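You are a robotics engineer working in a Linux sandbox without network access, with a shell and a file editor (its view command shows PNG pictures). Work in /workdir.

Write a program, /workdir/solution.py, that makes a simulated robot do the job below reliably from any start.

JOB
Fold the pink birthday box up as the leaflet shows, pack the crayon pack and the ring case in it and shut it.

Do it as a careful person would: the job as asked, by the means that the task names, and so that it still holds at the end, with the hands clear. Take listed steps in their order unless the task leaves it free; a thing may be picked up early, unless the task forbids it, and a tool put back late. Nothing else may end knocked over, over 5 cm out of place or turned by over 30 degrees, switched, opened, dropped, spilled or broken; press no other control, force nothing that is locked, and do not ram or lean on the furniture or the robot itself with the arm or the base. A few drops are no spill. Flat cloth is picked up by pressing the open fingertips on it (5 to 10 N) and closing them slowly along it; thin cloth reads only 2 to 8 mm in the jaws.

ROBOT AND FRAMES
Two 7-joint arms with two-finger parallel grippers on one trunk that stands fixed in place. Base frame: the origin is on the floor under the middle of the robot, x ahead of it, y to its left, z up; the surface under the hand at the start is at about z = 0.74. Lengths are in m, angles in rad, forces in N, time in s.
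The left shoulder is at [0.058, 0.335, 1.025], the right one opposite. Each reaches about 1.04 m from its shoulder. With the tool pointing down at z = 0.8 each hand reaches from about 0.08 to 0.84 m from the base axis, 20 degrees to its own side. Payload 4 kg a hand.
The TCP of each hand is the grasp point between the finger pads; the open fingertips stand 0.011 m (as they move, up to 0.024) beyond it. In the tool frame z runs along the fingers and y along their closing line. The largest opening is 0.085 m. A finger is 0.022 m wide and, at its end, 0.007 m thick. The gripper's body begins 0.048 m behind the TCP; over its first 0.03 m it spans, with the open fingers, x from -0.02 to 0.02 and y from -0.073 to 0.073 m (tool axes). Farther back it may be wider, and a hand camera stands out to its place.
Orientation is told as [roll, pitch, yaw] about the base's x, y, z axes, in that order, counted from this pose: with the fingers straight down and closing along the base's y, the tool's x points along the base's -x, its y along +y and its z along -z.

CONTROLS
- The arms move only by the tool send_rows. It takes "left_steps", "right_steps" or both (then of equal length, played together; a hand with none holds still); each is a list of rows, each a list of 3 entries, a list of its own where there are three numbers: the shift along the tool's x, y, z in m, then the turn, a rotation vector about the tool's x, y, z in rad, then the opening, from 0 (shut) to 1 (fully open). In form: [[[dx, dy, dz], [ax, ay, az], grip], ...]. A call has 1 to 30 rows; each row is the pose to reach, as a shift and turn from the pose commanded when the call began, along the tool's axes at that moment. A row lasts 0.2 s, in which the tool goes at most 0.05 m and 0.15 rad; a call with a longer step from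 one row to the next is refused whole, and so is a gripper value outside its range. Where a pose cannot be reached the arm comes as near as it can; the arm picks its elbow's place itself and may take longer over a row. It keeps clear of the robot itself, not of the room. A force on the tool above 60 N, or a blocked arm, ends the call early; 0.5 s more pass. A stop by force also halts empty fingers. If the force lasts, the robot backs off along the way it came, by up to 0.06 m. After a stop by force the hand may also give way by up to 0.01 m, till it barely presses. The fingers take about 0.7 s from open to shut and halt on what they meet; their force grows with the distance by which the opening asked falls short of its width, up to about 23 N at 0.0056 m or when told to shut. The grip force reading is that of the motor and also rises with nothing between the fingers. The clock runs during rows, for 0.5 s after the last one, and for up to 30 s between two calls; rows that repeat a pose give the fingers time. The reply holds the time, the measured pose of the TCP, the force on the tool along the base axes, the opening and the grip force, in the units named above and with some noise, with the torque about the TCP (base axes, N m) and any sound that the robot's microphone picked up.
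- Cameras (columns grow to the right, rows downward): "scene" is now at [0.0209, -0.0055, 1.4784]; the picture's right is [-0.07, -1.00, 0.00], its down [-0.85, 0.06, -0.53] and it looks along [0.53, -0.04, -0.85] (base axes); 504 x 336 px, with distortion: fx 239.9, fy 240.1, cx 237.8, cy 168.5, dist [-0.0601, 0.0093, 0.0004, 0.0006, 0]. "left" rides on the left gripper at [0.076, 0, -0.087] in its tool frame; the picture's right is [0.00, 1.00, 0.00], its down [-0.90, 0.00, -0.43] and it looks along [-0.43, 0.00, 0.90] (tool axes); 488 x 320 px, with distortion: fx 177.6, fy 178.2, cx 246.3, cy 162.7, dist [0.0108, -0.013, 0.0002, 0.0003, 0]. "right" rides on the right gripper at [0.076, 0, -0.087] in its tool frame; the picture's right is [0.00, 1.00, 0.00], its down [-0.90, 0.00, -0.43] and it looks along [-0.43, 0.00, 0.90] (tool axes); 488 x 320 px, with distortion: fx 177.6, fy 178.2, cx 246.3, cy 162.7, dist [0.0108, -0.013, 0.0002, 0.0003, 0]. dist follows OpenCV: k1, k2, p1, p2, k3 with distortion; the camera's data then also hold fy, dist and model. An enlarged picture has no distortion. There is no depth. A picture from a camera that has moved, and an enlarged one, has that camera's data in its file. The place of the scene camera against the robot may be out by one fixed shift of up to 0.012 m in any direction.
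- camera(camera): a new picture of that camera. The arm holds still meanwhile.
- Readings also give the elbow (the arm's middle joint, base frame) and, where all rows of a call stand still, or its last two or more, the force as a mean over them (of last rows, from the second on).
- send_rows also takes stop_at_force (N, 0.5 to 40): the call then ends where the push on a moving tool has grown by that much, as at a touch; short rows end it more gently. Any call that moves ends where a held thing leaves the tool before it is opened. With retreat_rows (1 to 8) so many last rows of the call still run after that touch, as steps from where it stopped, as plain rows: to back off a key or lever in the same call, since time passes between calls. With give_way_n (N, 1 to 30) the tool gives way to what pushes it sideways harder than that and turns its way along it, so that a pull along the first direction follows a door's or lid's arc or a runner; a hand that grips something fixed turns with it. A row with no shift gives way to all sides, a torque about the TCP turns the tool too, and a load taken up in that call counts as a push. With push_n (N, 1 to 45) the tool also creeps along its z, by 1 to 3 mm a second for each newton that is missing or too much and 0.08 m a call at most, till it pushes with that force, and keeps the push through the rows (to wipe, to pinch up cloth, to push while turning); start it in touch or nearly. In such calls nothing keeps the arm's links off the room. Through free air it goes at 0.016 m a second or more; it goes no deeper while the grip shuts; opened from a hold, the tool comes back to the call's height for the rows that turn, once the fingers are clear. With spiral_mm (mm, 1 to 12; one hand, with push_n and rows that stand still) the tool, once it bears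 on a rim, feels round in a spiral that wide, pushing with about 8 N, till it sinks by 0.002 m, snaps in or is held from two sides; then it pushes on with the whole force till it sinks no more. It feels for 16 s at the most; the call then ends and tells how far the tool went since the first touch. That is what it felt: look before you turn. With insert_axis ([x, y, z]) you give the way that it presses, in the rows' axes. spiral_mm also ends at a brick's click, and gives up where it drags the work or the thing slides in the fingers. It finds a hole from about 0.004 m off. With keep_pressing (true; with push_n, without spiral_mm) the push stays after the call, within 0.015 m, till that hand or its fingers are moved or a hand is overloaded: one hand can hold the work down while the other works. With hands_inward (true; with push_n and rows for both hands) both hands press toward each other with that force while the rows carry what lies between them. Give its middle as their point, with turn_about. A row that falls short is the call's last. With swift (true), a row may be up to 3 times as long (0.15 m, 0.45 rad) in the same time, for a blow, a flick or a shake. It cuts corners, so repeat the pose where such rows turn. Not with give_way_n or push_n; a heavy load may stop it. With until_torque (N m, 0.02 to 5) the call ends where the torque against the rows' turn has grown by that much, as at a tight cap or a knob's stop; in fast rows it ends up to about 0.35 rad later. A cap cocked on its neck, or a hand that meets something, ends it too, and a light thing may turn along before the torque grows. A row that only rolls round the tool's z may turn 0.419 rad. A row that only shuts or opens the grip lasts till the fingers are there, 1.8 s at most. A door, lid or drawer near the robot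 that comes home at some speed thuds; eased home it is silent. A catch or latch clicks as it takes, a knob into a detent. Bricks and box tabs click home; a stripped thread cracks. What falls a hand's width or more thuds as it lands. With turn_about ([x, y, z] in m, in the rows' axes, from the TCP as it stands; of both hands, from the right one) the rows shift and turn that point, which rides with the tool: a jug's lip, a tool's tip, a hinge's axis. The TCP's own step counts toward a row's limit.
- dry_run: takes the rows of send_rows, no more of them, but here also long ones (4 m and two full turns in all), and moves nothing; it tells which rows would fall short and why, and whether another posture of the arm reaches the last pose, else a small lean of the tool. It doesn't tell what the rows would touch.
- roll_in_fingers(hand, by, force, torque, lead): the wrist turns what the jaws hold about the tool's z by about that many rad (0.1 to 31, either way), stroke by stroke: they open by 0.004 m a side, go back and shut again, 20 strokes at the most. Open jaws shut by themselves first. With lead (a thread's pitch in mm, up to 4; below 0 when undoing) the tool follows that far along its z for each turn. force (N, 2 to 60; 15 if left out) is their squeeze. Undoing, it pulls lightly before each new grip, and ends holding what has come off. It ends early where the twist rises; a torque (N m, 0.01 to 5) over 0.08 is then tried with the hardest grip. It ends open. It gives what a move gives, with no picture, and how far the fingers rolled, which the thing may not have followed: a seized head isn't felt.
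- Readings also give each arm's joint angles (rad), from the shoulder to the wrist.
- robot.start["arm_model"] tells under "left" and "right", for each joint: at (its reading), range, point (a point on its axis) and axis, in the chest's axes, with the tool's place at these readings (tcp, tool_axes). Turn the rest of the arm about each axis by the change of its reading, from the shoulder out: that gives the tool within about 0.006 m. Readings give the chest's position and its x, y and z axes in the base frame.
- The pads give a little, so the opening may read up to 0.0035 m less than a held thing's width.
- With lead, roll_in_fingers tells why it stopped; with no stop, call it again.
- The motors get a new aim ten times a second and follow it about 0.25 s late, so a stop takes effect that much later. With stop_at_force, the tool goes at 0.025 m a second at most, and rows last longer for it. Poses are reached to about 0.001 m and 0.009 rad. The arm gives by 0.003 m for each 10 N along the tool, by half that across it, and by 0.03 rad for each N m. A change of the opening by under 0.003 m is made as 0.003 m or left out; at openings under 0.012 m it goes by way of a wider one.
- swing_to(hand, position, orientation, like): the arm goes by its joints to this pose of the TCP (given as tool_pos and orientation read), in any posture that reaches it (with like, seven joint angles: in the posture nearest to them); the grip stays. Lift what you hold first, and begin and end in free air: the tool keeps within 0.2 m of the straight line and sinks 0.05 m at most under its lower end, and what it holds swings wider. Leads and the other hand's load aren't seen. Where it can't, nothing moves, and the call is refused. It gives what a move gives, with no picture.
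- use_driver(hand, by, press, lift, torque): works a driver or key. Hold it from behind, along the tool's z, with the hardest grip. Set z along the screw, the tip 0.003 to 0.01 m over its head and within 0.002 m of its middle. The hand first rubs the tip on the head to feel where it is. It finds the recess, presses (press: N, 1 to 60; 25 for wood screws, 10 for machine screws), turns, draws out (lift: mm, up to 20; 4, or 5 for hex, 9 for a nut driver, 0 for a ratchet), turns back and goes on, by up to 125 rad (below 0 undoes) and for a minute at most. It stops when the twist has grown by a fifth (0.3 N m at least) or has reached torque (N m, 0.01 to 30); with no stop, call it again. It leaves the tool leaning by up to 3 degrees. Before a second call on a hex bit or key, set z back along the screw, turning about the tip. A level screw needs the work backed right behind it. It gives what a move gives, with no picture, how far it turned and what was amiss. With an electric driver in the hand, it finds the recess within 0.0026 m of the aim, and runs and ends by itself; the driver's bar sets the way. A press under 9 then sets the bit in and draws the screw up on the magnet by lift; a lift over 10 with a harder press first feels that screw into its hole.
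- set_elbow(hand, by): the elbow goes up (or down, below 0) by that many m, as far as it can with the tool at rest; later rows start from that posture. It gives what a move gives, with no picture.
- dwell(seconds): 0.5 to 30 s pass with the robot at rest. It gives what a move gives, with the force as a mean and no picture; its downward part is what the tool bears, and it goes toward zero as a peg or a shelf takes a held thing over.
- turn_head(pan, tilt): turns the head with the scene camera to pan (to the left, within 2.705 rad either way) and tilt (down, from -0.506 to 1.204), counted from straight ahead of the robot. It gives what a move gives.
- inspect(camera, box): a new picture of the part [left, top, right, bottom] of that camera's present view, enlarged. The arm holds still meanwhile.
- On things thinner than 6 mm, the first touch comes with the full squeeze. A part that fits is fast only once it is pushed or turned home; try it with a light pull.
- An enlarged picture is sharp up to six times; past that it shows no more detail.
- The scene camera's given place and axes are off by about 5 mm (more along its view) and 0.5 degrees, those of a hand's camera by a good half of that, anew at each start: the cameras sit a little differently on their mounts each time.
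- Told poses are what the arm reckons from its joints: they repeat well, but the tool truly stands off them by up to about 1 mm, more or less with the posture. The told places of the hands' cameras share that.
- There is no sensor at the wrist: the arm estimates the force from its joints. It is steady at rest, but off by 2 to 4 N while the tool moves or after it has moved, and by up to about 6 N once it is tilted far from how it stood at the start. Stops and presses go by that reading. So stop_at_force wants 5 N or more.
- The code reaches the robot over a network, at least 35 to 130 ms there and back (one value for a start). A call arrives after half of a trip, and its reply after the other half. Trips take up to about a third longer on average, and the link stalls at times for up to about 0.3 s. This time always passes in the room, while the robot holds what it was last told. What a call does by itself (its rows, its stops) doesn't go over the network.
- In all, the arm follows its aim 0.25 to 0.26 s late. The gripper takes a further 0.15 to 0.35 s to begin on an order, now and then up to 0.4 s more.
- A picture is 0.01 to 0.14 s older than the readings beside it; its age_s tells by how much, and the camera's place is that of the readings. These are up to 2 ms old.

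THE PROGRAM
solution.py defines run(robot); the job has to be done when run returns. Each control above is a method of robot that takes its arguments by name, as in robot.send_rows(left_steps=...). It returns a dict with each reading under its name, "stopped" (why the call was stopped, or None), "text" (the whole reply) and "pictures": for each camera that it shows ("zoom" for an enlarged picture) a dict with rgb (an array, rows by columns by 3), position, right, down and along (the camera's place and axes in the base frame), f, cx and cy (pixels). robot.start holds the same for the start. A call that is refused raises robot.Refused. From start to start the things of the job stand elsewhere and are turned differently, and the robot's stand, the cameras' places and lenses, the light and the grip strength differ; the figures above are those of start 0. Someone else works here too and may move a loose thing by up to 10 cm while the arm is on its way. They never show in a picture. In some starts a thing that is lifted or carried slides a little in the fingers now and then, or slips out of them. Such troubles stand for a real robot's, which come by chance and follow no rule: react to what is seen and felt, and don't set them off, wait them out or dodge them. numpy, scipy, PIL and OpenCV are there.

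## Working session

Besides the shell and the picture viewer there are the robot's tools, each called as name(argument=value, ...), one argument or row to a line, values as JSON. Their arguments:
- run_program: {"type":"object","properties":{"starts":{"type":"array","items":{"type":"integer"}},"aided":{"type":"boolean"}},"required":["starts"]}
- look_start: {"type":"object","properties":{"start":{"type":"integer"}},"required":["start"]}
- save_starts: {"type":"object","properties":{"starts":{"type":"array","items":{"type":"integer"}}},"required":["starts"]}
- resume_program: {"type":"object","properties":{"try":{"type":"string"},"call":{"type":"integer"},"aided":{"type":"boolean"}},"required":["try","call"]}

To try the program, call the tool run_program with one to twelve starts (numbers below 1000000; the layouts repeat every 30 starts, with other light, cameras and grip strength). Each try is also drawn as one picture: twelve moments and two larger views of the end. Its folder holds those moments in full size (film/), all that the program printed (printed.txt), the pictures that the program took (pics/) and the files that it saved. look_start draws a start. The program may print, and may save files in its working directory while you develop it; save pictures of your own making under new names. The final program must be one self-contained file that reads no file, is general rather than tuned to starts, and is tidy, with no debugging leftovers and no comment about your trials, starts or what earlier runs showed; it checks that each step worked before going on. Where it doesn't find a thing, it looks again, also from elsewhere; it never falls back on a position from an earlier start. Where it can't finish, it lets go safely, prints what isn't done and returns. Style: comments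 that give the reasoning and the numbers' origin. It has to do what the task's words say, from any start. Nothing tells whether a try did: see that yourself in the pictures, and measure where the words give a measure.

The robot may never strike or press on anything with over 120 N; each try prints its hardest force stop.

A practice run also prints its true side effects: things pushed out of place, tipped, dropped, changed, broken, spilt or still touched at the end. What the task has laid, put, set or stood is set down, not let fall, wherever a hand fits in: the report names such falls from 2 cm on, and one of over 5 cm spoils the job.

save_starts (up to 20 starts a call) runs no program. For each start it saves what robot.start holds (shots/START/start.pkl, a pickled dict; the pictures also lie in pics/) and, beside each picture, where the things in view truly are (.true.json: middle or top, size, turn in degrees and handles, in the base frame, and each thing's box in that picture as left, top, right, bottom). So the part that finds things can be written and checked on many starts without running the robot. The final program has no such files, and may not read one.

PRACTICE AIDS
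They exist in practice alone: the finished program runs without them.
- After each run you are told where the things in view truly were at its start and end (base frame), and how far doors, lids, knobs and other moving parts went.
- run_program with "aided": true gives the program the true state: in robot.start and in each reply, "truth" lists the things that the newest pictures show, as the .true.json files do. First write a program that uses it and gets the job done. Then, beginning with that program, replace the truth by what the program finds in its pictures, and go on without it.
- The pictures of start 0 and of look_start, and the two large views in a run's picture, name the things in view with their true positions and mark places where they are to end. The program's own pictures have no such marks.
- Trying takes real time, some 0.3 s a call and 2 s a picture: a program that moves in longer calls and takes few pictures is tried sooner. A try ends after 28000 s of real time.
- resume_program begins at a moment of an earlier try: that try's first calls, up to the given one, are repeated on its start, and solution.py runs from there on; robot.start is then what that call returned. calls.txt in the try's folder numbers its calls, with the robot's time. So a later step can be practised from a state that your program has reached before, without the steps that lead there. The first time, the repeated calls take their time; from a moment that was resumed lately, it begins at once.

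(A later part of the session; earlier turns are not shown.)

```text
truly, at the end (base frame, m): pink birthday box middle [0.42, 0.007, 0.742], turned -119.0 degrees; crayon pack middle [0.6, -0.251, 0.748], turned -50.0 degrees; pink birthday box inside top [0.421, 0.006, 0.743], turned -119.0 degrees; ring case middle [0.404, 0.204, 0.753], turned 156.0 degrees; pink birthday box right lid wing middle [0.534, -0.165, 0.742], turned to 0.0 degrees (shut 90.0, open 0.0); pink birthday box left front ear middle [0.389, 0.086, 0.77], turned to 87.0 degrees (shut 90.0, open 0.0); pink birthday box left side middle [0.46, 0.081, 0.767], turned to 83.0 degrees (shut 90.0, open 0.0); pink birthday box right back ear middle [0.451, -0.073, 0.769], turned to 85.1 degrees (shut 90.0, open 0.0); pink birthday box right side middle [0.38, -0.067, 0.767], turned to 85.2 degrees (shut 90.0, open 0.0); pink birthday box inner wall middle [0.342, 0.049, 0.808], turned to 68.6 degrees (shut 90.0, open 0.0); pink birthday box wall top middle [0.331, 0.055, 0.784], turned to 2.5 degrees (shut 90.0, open 0.0); screen frame middle [0.7, 0.445, 0.748], turned -10.0 degrees; pink birthday box front wall middle [0.347, 0.046, 0.762], turned to 51.5 degrees (shut 90.0, open 0.0); pink birthday box lid middle [0.577, -0.079, 0.741], turned to 0.0 degrees (shut 90.0, open 0.0); pink birthday box back wall middle [0.501, -0.037, 0.742], turned to -0.0 degrees (shut 90.0, open 0.0); pink birthday box left back ear middle [0.505, 0.025, 0.77], turned to 83.6 degrees (shut 90.0, open 0.0)
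truly, parts that move: pink birthday box left back ear turns from 90 (shut) to 0 (open) degrees: 0 at the start, -27.9 to 147.3 on the way, 83.6 at the end; pink birthday box left lid wing turns from 90 (shut) to 0 (open) degrees: 0 at the start, 0 to 0 on the way, 0 at the end; pink birthday box left side turns from 90 (shut) to 0 (open) degrees: -0 at the start, -0 to 146.9 on the way, 83 at the end; pink birthday box back wall turns from 90 (shut) to 0 (open) degrees: -0 at the start, -0.4 to 3.1 on the way, -0 at the end; pink birthday box lid turns from 90 (shut) to 0 (open) degrees: -0 at the start, -0.1 to 0.2 on the way, 0 at the end; pink birthday box left front ear turns from 90 (shut) to 0 (open) degrees: -0 at the start, -27.9 to 150.4 on the way, 87 at the end; pink birthday box lid flap turns from 90 (shut) to 0 (open) degrees: 0 at the start, 0 to 0 on the way, 0 at the end; pink birthday box right front ear turns from 90 (shut) to 0 (open) degrees: -0 at the start, -43.7 to 147.2 on the way, 85.2 at the end
cal [0.6 0.3 0. ]
0|24 ls82|61 rs84|78 lbe86 ls73 lfe87|96 rfe85 rs75 rbe86|114 ls83 rs85|FAILED 127 raising and locking the front wall GiveUp('it did not take')
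k0.58

start 118: the program ran to its end; ended at 1050 s after 573 calls; force stops 0; side effects: none; picture: runs/061_start118/film.png
truly, at the start (base frame, m): pink birthday box middle [0.459, 0.078, 0.741], turned -98.0 degrees; crayon pack middle [0.483, -0.128, 0.748], turned -17.0 degrees; pink birthday box inside top [0.46, 0.078, 0.743], turned -98.0 degrees; ring case middle [0.43, 0.327, 0.753], turned -171.0 degrees; pink birthday box right side middle [0.443, -0.028, 0.741], turned to -0.0 degrees (shut 90.0, open 0.0); pink birthday box right back ear middle [0.534, -0.041, 0.741], turned to 0.0 degrees (shut 90.0, open 0.0); pink birthday box right front ear middle [0.352, -0.014, 0.741], turned to -0.0 degrees (shut 90.0, open 0.0); pink birthday box left side middle [0.474, 0.184, 0.741], turned to -0.0 degrees (shut 90.0, open 0.0); pink birthday box right lid wing middle [0.625, -0.043, 0.741], turned to 0.0 degrees (shut 90.0, open 0.0); pink birthday box left back ear middle [0.565, 0.171, 0.741], turned to 0.0 degrees (shut 90.0, open 0.0); pink birthday box left front ear middle [0.383, 0.198, 0.741], turned to -0.0 degrees (shut 90.0, open 0.0); pink birthday box back wall middle [0.55, 0.065, 0.741], turned to -0.0 degrees (shut 90.0, open 0.0); pink birthday box front wall middle [0.367, 0.092, 0.741], turned to -0.0 degrees (shut 90.0, open 0.0); pink birthday box wall top middle [0.339, 0.096, 0.741], turned to -0.0 degrees (shut 90.0, open 0.0); screen frame middle [0.65, 0.595, 0.748], turned -10.0 degrees; pink birthday box inner wall middle [0.311, 0.1, 0.741], turned to -0.0 degrees (shut 90.0, open 0.0)
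truly, at the end (base frame, m): pink birthday box middle [0.412, 0.04, 0.741], turned -118.0 degrees; crayon pack middle [0.404, 0.017, 0.751], turned -28.0 degrees; ring case middle [0.435, 0.071, 0.756], turned -117.0 degrees; pink birthday box left side middle [0.451, 0.112, 0.767], turned to 89.3 degrees (shut 90.0, open 0.0); pink birthday box left lid wing middle [0.45, 0.104, 0.773], turned to 98.6 degrees (shut 90.0, open 0.0); pink birthday box wall top middle [0.356, 0.071, 0.793], turned to 79.1 degrees (shut 90.0, open 0.0); pink birthday box front wall middle [0.353, 0.072, 0.767], turned to 89.5 degrees (shut 90.0, open 0.0); pink birthday box inner wall middle [0.359, 0.069, 0.769], turned to 100.0 degrees (shut 90.0, open 0.0); pink birthday box lid flap middle [0.363, 0.067, 0.77], turned to 87.5 degrees (shut 90.0, open 0.0); pink birthday box lid middle [0.418, 0.037, 0.792], turned to 92.4 degrees (shut 90.0, open 0.0); pink birthday box right back ear middle [0.442, -0.037, 0.767], turned to 89.5 degrees (shut 90.0, open 0.0); pink birthday box right lid wing middle [0.379, -0.029, 0.773], turned to 90.3 degrees (shut 90.0, open 0.0); pink birthday box right side middle [0.373, -0.032, 0.767], turned to 89.3 degrees (shut 90.0, open 0.0); screen frame middle [0.65, 0.595, 0.748], turned -10.0 degrees; pink birthday box back wall middle [0.471, 0.008, 0.767], turned to 88.3 degrees (shut 90.0, open 0.0)
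truly, parts that move: pink birthday box right side turns from 90 (shut) to 0 (open) degrees: -0 at the start, -0 to 151.5 on the way, 89.3 at the end; pink birthday box right back ear turns from 90 (shut) to 0 (open) degrees: 0 at the start, -46.4 to 147.5 on the way, 89.5 at the end; pink birthday box right front ear turns from 90 (shut) to 0 (open) degrees: -0 at the start, -46.4 to 148.9 on the way, 89.6 at the end; pink birthday box left side turns from 90 (shut) to 0 (open) degrees: -0 at the start, -0 to 147.8 on the way, 89.3 at the end; pink birthday box right lid wing turns from 90 (shut) to 0 (open) degrees: 0 at the start, 0 to 170.5 on the way, 90.3 at the end; pink birthday box left back ear turns from 90 (shut) to 0 (open) degrees: 0 at the start, -31.3 to 147.1 on the way, 89.5 at the end; pink birthday box left front ear turns from 90 (shut) to 0 (open) degrees: -0 at the start, -31.3 to 149.3 on the way, 89.6 at the end; pink birthday box back wall turns from 90 (shut) to 0 (open) degrees: -0 at the start, -0.5 to 90.5 on the way, 88.3 at the end
cal [ 1.3  0.2 -0.4]
0|42 rs84|145 ls83|180 ls74 lbe86 lfe87|215 rs76 rbe85 rfe86|251 rs85 ls84|  ! 360 :  in row 4 (right hand): the held thing left the tool; , heard: click, click
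281 fw90 wt79 iw100|368 lw99|402 rw98|436 f52|471|521|  ? fit 573 share 0.82 bw=89 l=116 err [ 3.3  0.3 -0.3] {'l': 23, 'f': -32, 'rbe': -4, 'rw': 8}
539 rw90 lbe90 bw88 l92 f88|k0.58

start 119: the program ran to its end; ended at 646 s after 334 calls; force stops 0; side effects: none; picture: runs/061_start119/film.png
truly, at the start (base frame, m): pink birthday box middle [0.498, 0.043, 0.741], turned -66.0 degrees; crayon pack middle [0.39, -0.185, 0.748], turned 52.0 degrees; pink birthday box inside top [0.499, 0.044, 0.743], turned -66.0 degrees; ring case middle [0.499, 0.258, 0.753], turned -83.0 degrees; pink birthday box left back ear middle [0.537, 0.178, 0.741], turned to 0.0 degrees (shut 90.0, open 0.0); pink birthday box left side middle [0.453, 0.141, 0.741], turned to -0.0 degrees (shut 90.0, open 0.0); pink birthday box right front ear middle [0.457, -0.093, 0.741], turned to -0.0 degrees (shut 90.0, open 0.0); pink birthday box left lid wing middle [0.624, 0.206, 0.741], turned to 0.0 degrees (shut 90.0, open 0.0); pink birthday box left front ear middle [0.369, 0.102, 0.741], turned to -0.0 degrees (shut 90.0, open 0.0); pink birthday box right side middle [0.542, -0.055, 0.741], turned to -0.0 degrees (shut 90.0, open 0.0); pink birthday box wall top middle [0.387, -0.007, 0.741], turned to -0.0 degrees (shut 90.0, open 0.0); pink birthday box front wall middle [0.414, 0.005, 0.741], turned to -0.0 degrees (shut 90.0, open 0.0); pink birthday box inner wall middle [0.361, -0.019, 0.741], turned to -0.0 degrees (shut 90.0, open 0.0); pink birthday box back wall middle [0.582, 0.081, 0.741], turned to -0.0 degrees (shut 90.0, open 0.0); pink birthday box lid middle [0.661, 0.117, 0.741], turned to -0.0 degrees (shut 90.0, open 0.0); pink birthday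 box right back ear middle [0.625, -0.017, 0.741], turned to 0.0 degrees (shut 90.0, open 0.0)
truly, at the end (base frame, m): pink birthday box middle [0.452, 0.038, 0.741], turned -119.0 degrees; crayon pack middle [0.445, 0.014, 0.751], turned -29.0 degrees; pink birthday box inside top [0.453, 0.037, 0.743], turned -119.0 degrees; ring case middle [0.474, 0.069, 0.756], turned -28.0 degrees; pink birthday box left side middle [0.492, 0.109, 0.767], turned to 89.4 degrees (shut 90.0, open 0.0); pink birthday box left lid wing middle [0.49, 0.101, 0.772], turned to 98.9 degrees (shut 90.0, open 0.0); pink birthday box wall top middle [0.396, 0.069, 0.793], turned to 78.1 degrees (shut 90.0, open 0.0); pink birthday box front wall middle [0.393, 0.07, 0.767], turned to 89.6 degrees (shut 90.0, open 0.0); pink birthday box inner wall middle [0.4, 0.067, 0.769], turned to 100.9 degrees (shut 90.0, open 0.0); pink birthday box lid flap middle [0.403, 0.065, 0.769], turned to 88.5 degrees (shut 90.0, open 0.0); pink birthday box lid middle [0.456, 0.035, 0.791], turned to 91.6 degrees (shut 90.0, open 0.0); pink birthday box right side middle [0.412, -0.034, 0.767], turned to 89.4 degrees (shut 90.0, open 0.0); pink birthday box right lid wing middle [0.417, -0.031, 0.772], turned to 90.3 degrees (shut 90.0, open 0.0); pink birthday box right back ear middle [0.481, -0.04, 0.767], turned to 89.6 degrees (shut 90.0, open 0.0); pink birthday box left back ear middle [0.533, 0.053, 0.767], turned to 89.6 degrees (shut 90.0, open 0.0); pink birthday box back wall middle [0.51, 0.005, 0.767], turned to 89.6 degrees (shut 90.0, open 0.0)
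truly, parts that move: pink birthday box left back ear turns from 90 (shut) to 0 (open) degrees: 0 at the start, -29.5 to 146.6 on the way, 89.6 at the end; pink birthday box left side turns from 90 (shut) to 0 (open) degrees: -0 at the start, -0 to 147.4 on the way, 89.4 at the end; pink birthday box right front ear turns from 90 (shut) to 0 (open) degrees: -0 at the start, -40.1 to 149 on the way, 89.6 at the end; pink birthday box left lid wing turns from 90 (shut) to 0 (open) degrees: 0 at the start, 0 to 172 on the way, 98.9 at the end; pink birthday box left front ear turns from 90 (shut) to 0 (open) degrees: -0 at the start, -29.6 to 112.2 on the way, 89.6 at the end; pink birthday box right side turns from 90 (shut) to 0 (open) degrees: -0 at the start, -0 to 149.9 on the way, 89.4 at the end; pink birthday box wall top turns from 90 (shut) to 0 (open) degrees: -0 at the start, -0 to 79.7 on the way, 78.1 at the end; pink birthday box front wall turns from 90 (shut) to 0 (open) degrees: -0 at the start, -2.8 to 90.5 on the way, 89.6 at the end
cal [-0.5 -0.1  0.3]
0|24 ls83|61 rs84|  ? fit 96 share 0.07 ls=110 lfe=7 lbe=12 err [-24.7  45.6   8.6] {'ls': 27, 'lfe': -26}
78 lbe85 ls73 lfe86|123 rfe86 rs75 rbe86|141 ls83 rs85|  ! 198 :  in row 4 (right hand): the held thing left the tool; 
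154 wt78 fw90 iw101|215 lw99|232 rw97|249 f52|265|283|  ? fit 334 share 0.74 bw=90 l=116 err [ 1.6 -0.  -0.2] {'l': 25, 'f': -34, 'lbe': -4, 'rw': 8}
301 lbe90 bw90 l92 rw90 f88|k0.48
```

```bash
cd /workdir; f() { sed -n "/== $2/,/== $3/p" runs/061_start$1/trace.txt | cut -c1-190 | grep -v "thing scene\|camera $\|inspect $\|swing_to" | sed 's/ w0.0//g'; }; f 117 6 7 | head -48; echo; f 113 6 7 | grep "fit .*fw\|iw=" | head -40 | cut -c1-150
```

```text
== 6 raising and locking the front wall
    fit share 0.83 fw=-0 iw=-1 err [ 2.1  0.5 -0.6] 
    fit share 0.81  err [ 2.1  0.5 -0.5] 
132 254  l [ 0. 44. 70.] F[ 0. -1.  1.] r [   6. -137.   57.] F[-1.  1. -2.] w85.0 
134 256  l [-0. 44. 17.] F[-0. -1.  1.] r [   6. -138.   13.] F[-1.  1. -1.] w85.0 
135 257  l [ 0. 45.  6.] F[ 0. -5. 20.] r [   6. -138.    2.] F[-2.  1.  3.] w85.0 b@[ 403.   13.  741. -118.    0.] lbe=83 ls=85 
136 261  l [-0. 49.  6.] F[-1.  1. 18.] r [  7. -85.  39.] F[ 0.  1. -0.] w85.0 b@[ 407.   11.  741. -118.    0.] ls=83 fw=3 wt=21 iw=58 
137 267  l [-0. 49.  6.] F[-1.  0. 18.] r [   6. -121.   39.] F[-1.  4. -2.] w3.1 fw=9 iw=60 
138 269  l [-0. 48.  6.] F[-1.  1. 18.] r [   5. -122.   15.] F[ 6.  1. 28.] w3.1 fw=-0 wt=2 iw=88 
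139 272  l [-130.   60.  114.] F[ 2.  0. -1.] r [   5. -122.   14.] F[ 5.  1. 26.] w3.1 
140 278  r [   5. -114.   11.] F[ 3. -1. 22.] w3.1 iw=128 
141 280  r [   5. -122.   14.] F[ 3.  2. 24.] w3.1 b@[ 406.   11.  743. -118.    0.] fw=-3 iw=91 
142 282  l [ 0. 43. 17.] F[0. 0. 0.] r [   5. -122.   14.] F[ 2.  2. 22.] w3.1 
143 284  l [-0. 44.  6.] F[-1. -5. 20.] r [   5. -122.   14.] F[ 2.  2. 22.] w3.1 b@[ 406.   11.  741. -118.    0.] fw=-0 
144 290  l [ 1. 46.  7.] F[ 0. -3. 21.] r [  6. -65.  79.] F[-3. -2. -5.] w3.1 b@[ 407.    9.  745. -117.    3.] bw=3 rfe=89 fw=84 wt=4 iw=-1 
145 292  l [ 1. 46.  7.] F[ 0. -3. 21.] r [  6. -65.  79.] F[-3. -3. -5.] w3.1 
146 294  l [ 1. 46.  6.] F[ 0. -2. 19.] r [  6. -44.  82.] F[0. 0. 0.] w44.5 b@[ 407.    9.  741. -117.    0.] bw=0 rfe=86 fw=68 wt=10 iw=43 
147 300  l [ 1. 46.  6.] F[ 0. -2. 19.] r [  6. -15.  47.] F[-1.  1.  5.] w45.2 ls=87 rfe=88 fw=80 wt=18 iw=102 
148 304  l [ 1. 46.  6.] F[ 0. -2. 19.] r [   6. -113.  110.] F[ 0.  0. -1.] w44.1 rfe=85 fw=45 wt=9 iw=45 
149 305  l [  0.  44. 111.] F[ 1. -0. -1.] r [   6. -113.  110.] F[ 0.  0. -0.] w44.1 ls=83 
150 309  l [-313. -175.  150.] F[ 1. -1. -1.] r [337. 179. 152.] F[-0. -1. -1.] 
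    fit share 0.80 fw=45 iw=47 err [ 2.4  0.7 -0.7] 
    fit share 0.87  err [ 2.   0.5 -0.6] 
156 318  l [ -0.  44. 120.] F[-1. -1.  1.] r [   6. -156.  119.] F[-0. -1. -2.] w36.3 
158 320  l [ 0. 44. 18.] F[ 0. -1.  1.] r [   6. -155.   82.] F[-2.  1. -1.] w36.3 
159 321  l [ 1. 45.  6.] F[ 0. -5. 19.] r [   6. -155.   70.] F[-0.  1. -1.] w36.3 
160 326  l [ 1. 45.  6.] F[ 1. -5. 19.] r [  6. -59.  53.] F[-4. -0.  1.] w36.3 lfe=91 rfe=91 fw=90 wt=15 iw=76 
161 327  l [ 1. 45.  6.] F[ 0. -4. 19.] r [  7. -52.  55.] F[ 1. -3.  1.] w32.4 iw=78 
162 328  l [ 1. 45.  6.] F[ 0. -4. 19.] r [  6. -52.  49.] F[-0. -3.  4.] w32.0 iw=88 
163 330  l [ 1. 45.  6.] F[ 0. -4. 19.] r [  5. -53.  43.] F[-1. -2.  3.] w30.8 wt=17 iw=101 
164 331  l [ 1. 45.  6.] F[ 0. -4. 19.] r [  6. -55.  39.] F[ 0. -1.  5.] w28.1 iw=110 
165 333  l [ 1. 45.  6.] F[ 0. -4. 19.] r [  5. -57.  36.] F[ 1. -1.  7.] w25.4 wt=20 iw=117 
166 334  l [ 1. 45.  6.] F[ 0. -4. 19.] r [  6. -58.  35.] F[ 1.  2. 12.] w21.8 ls=85 wt=23 iw=120 
167 337  l [ 1. 45.  6.] F[ 0. -4. 19.] r [  6. -61.  31.] F[2. 3. 8.] w15.2 wt=38 iw=125 
168 339  l [ 1. 45.  6.] F[ 0. -4. 19.] r [  6. -63.  25.] F[-1.  2.  1.] w40.6 wt=28 iw=117 
169 341  l [  0.  44. 109.] F[-1. -1. -0.] r [  6. -63. 110.] F[-2.  0. -1.] w40.2 ls=83 lfe=87 rfe=85 fw=52 wt=17 iw=69 
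170 345  l [-315. -175.  149.] F[ 1. -2. -0.] r [340. 168. 152.] F[-3.  1. -1.] 
    fit share 0.85 fw=51 err [ 1.9  0.4 -0.7] {'wt': 23}
    fit share 0.86  err [ 1.2  0.4 -0.7] {'wt': 23}
176 355  l [-0. 43. 69.] F[0. 1. 0.] r [  6. -74.  62.] F[-1.  2. -1.] w69.8 
178 357  l [-0. 44. 17.] F[-0. -1. -0.] r [  6. -74.  46.] F[-0.  3. -1.] w69.8 
179 358  l [-0. 44.  6.] F[-2. -7. 22.] r [  6. -74.  34.] F[-0.  1.  1.] w69.8 
180 362  l [-0. 44.  6.] F[-2. -6. 22.] r [  6. -57.  57.] F[-0.  1. -1.] w49.5 rfe=88 fw=76 wt=-8 iw=107 
181 364  l [-0. 45.  6.] F[-2. -5. 22.] r [  6. -54.  46.] F[ 2. -1.  6.] w49.1 wt=1 
182 365  l [-0. 45.  6.] F[-2. -5. 21.] r [  6. -54.  43.] F[ 3.  0. 11.] w48.8 ls=86 wt=5 iw=109 
183 366  l [-0. 45.  6.] F[-2. -5. 22.] r [  6. -54.  37.] F[2. 5. 6.] w47.6 ls=88 fw=80 rs=88 wt=8 iw=114 
184 367  l [-0. 45.  6.] F[-2. -5. 22.] r [  6. -53.  35.] F[4. 8. 9.] w46.8 iw=116 
185 369  l [-0. 45.  6.] F[-2. -6. 22.] r [  6. -53.  32.] F[ 2. 13.  7.] w45.2 lfe=89 iw=120 

    fit share 0.77 fw=0 iw=-0 err [ 0.8 -0.3 -0.4] 
150 274  l [ 0. 49.  5.] F[-0.  4. 14.] r [  7. -85.  38.] F[ 0. -4. -3.] w85.1 b@[ 407.   10.  741. -117.    0.] wt=19 iw=61 
151 279  l [ 0. 49.  5.] F[-0.  3. 14.] r [   6. -121.   39.] F[-0.  3. -0.] w3.2 fw=6 iw=63 
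152 281  l [ 0. 48.  5.] F[-0.  3. 14.] r [   5. -121.   14.] F[ 6.  2. 23.] w3.2 fw=-0 wt=3 iw=86 
154 290  r [   4. -114.   10.] F[ 1. -1. 19.] w3.2 iw=127 
155 292  r [   4. -121.   12.] F[ 1.  0. 16.] w3.2 b@[ 407.   10.  743. -117.    0.] fw=-3 iw=90 
158 302  l [ 2. 46.  7.] F[ 1. -1. 20.] r [  6. -64.  78.] F[-1. -4. -3.] w3.2 b@[ 407.    8.  746. -116.    4.] lfe=89 bw=4 fw=84 wt=4 iw=-1 rfe=88 
160 306  l [ 2. 46.  5.] F[ 2. -0. 16.] r [  6. -44.  82.] F[ 1. -3.  1.] w44.5 b@[ 408.    8.  741. -116.    0.] lfe=87 bw=0 fw=69 wt=9 iw=42 rfe=86 
161 312  l [ 2. 46.  5.] F[ 2. -0. 16.] r [  6. -14.  47.] F[-1.  2.  6.] w45.1 ls=88 lfe=88 rs=88 fw=79 wt=18 iw=102 rfe=88 
162 316  l [ 2. 46.  5.] F[ 2. -0. 16.] r [   6. -113.  110.] F[-1. -1. -2.] w44.2 ls=84 lfe=87 rs=84 fw=45 wt=9 iw=46 rfe=86 
    fit share 0.78 fw=47 iw=57 err [ 1.  -0.7 -0.5] {'wt': -9, 'iw': 10}
174 337  l [ 0. 44.  5.] F[-1. -2. 17.] r [  6. -59.  53.] F[ 0. -2.  2.] w35.8 lfe=91 fw=91 wt=14 iw=76 rfe=91 
176 339  l [ 1. 45.  5.] F[-1. -2. 17.] r [  5. -52.  49.] F[-0. -1.  2.] w32.0 iw=88 
177 340  l [ 1. 45.  5.] F[-1. -2. 17.] r [  6. -53.  43.] F[ 1. -0.  4.] w32.0 wt=17 iw=99 
178 342  l [ 1. 45.  5.] F[-1. -2. 17.] r [  7. -54.  38.] F[-0.  2.  2.] w28.5 wt=19 iw=111 
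179 343  l [ 1. 45.  5.] F[-1. -2. 17.] r [  6. -55.  36.] F[1. 1. 9.] w27.2 iw=115 
180 344  l [ 1. 45.  5.] F[-1. -2. 17.] r [  6. -56.  34.] F[ 3.  2. 12.] w23.7 wt=23 iw=119 
181 347  l [ 1. 45.  5.] F[-1. -2. 17.] r [  6. -59.  30.] F[1. 4. 6.] w17.9 ls=86 rs=86 wt=32 iw=124 
182 350  l [ 1. 45.  5.] F[-1. -1. 17.] r [  6. -63.  26.] F[-3.  1.  4.] w41.3 wt=25 iw=121 
183 351  l [ -0.  44. 111.] F[ 1.  3. -2.] r [  6. -63. 111.] F[ 0. -1. -0.] w40.3 b@[ 406.    9.  741. -117.    0.] ls=84 lfe=87 rs=84 fw=51 wt=14 iw
    fit share 0.81 fw=51 err [0.4 0.  0.3] {'wt': 26}
194 371  l [ 1. 45.  6.] F[ 1. -2. 16.] r [  6. -57.  57.] F[ 0. -3. -2.] w51.2 fw=74 wt=1 iw=89 
195 373  l [ 1. 45.  6.] F[ 1. -2. 16.] r [  6. -55.  45.] F[ 2. -4.  5.] w49.9 wt=6 iw=95 
196 374  l [ 1. 45.  6.] F[ 1. -2. 16.] r [  6. -57.  42.] F[ 2. -6. 10.] w49.9 fw=72 wt=11 iw=97 
198 376  l [ 1. 45.  6.] F[ 1. -2. 16.] r [  6. -57.  35.] F[ 2.  1. 13.] w49.6 ls=87 rs=87 iw=102 
200 380  l [ 1. 45.  6.] F[ 1. -2. 16.] r [  5. -57.  33.] F[ 2.  4. 16.] w49.6 iw=104 
201 382  l [ 1. 45.  6.] F[ 1. -2. 16.] r [  6. -63.  21.] F[-0. -4.  0.] w70.4 ls=84 rs=84 fw=55 iw=69 
    fit share 0.80 fw=51 err [ 0.1 -0.6  0.2] {'wt': 26}
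213 403  l [ 0. 45.  5.] F[-0. -0. 15.] r [  7. -57.  56.] F[ 1. -3. -0.] w50.6 fw=74 wt=3 iw=98 
214 404  l [ 0. 45.  5.] F[-0.  0. 15.] r [  7. -53.  45.] F[ 2. -3.  4.] w49.3 lfe=89 fw=76 wt=6 iw=104 rfe=88 
216 407  l [ 0. 45.  5.] F[-0.  1. 15.] r [  6. -53.  39.] F[ 4.  1. 10.] w48.3 iw=109 
217 409  l [ 0. 45.  5.] F[-0.  0. 15.] r [  6. -53.  35.] F[ 5.  5. 10.] w47.4 ls=89 rs=89 fw=79 iw=112 
218 410  l [ 0. 45.  5.] F[-1. -0. 15.] r [  6. -53.  33.] F[ 6. 10. 12.] w46.4 iw=114 
220 414  l [ 0. 45.  5.] F[-0. -0. 15.] r [  6. -64.  22.] F[-1. -2.  0.] w65.6 ls=84 lfe=87 rs=84 fw=57 wt=13 iw=69 rfe=86 
    fit share 0.81 fw=51 err [ 1.  -0.3  0.1] {'wt': 27}
232 436  l [ 1. 45.  5.] F[-1. -2. 18.] r [  7. -57.  55.] F[ 1. -5. -0.] w50.6 b@[ 410.    7.  741. -116.    0.] fw=73 wt=3 iw=97 
233 438  l [ 1. 46.  5.] F[-1. -2. 18.] r [  7. -53.  44.] F[ 2. -3.  4.] w49.3 wt=7 iw=103 
235 441  l [ 1. 46.  5.] F[-1. -2. 18.] r [  6. -54.  37.] F[3. 2. 8.] w48.3 ls=89 lfe=88 rs=89 wt=12 iw=109 rfe=88 
237 444  l [ 1. 45.  5.] F[-1. -2. 18.] r [  6. -53.  33.] F[ 4.  8. 13.] w47.4 iw=112 
239 448  l [ 1. 45.  5.] F[-1. -2. 18.] r [  6. -63.  21.] F[-1. -2. -1.] w67.5 ls=84 lfe=87 rs=84 fw=56 iw=69 rfe=86 
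```

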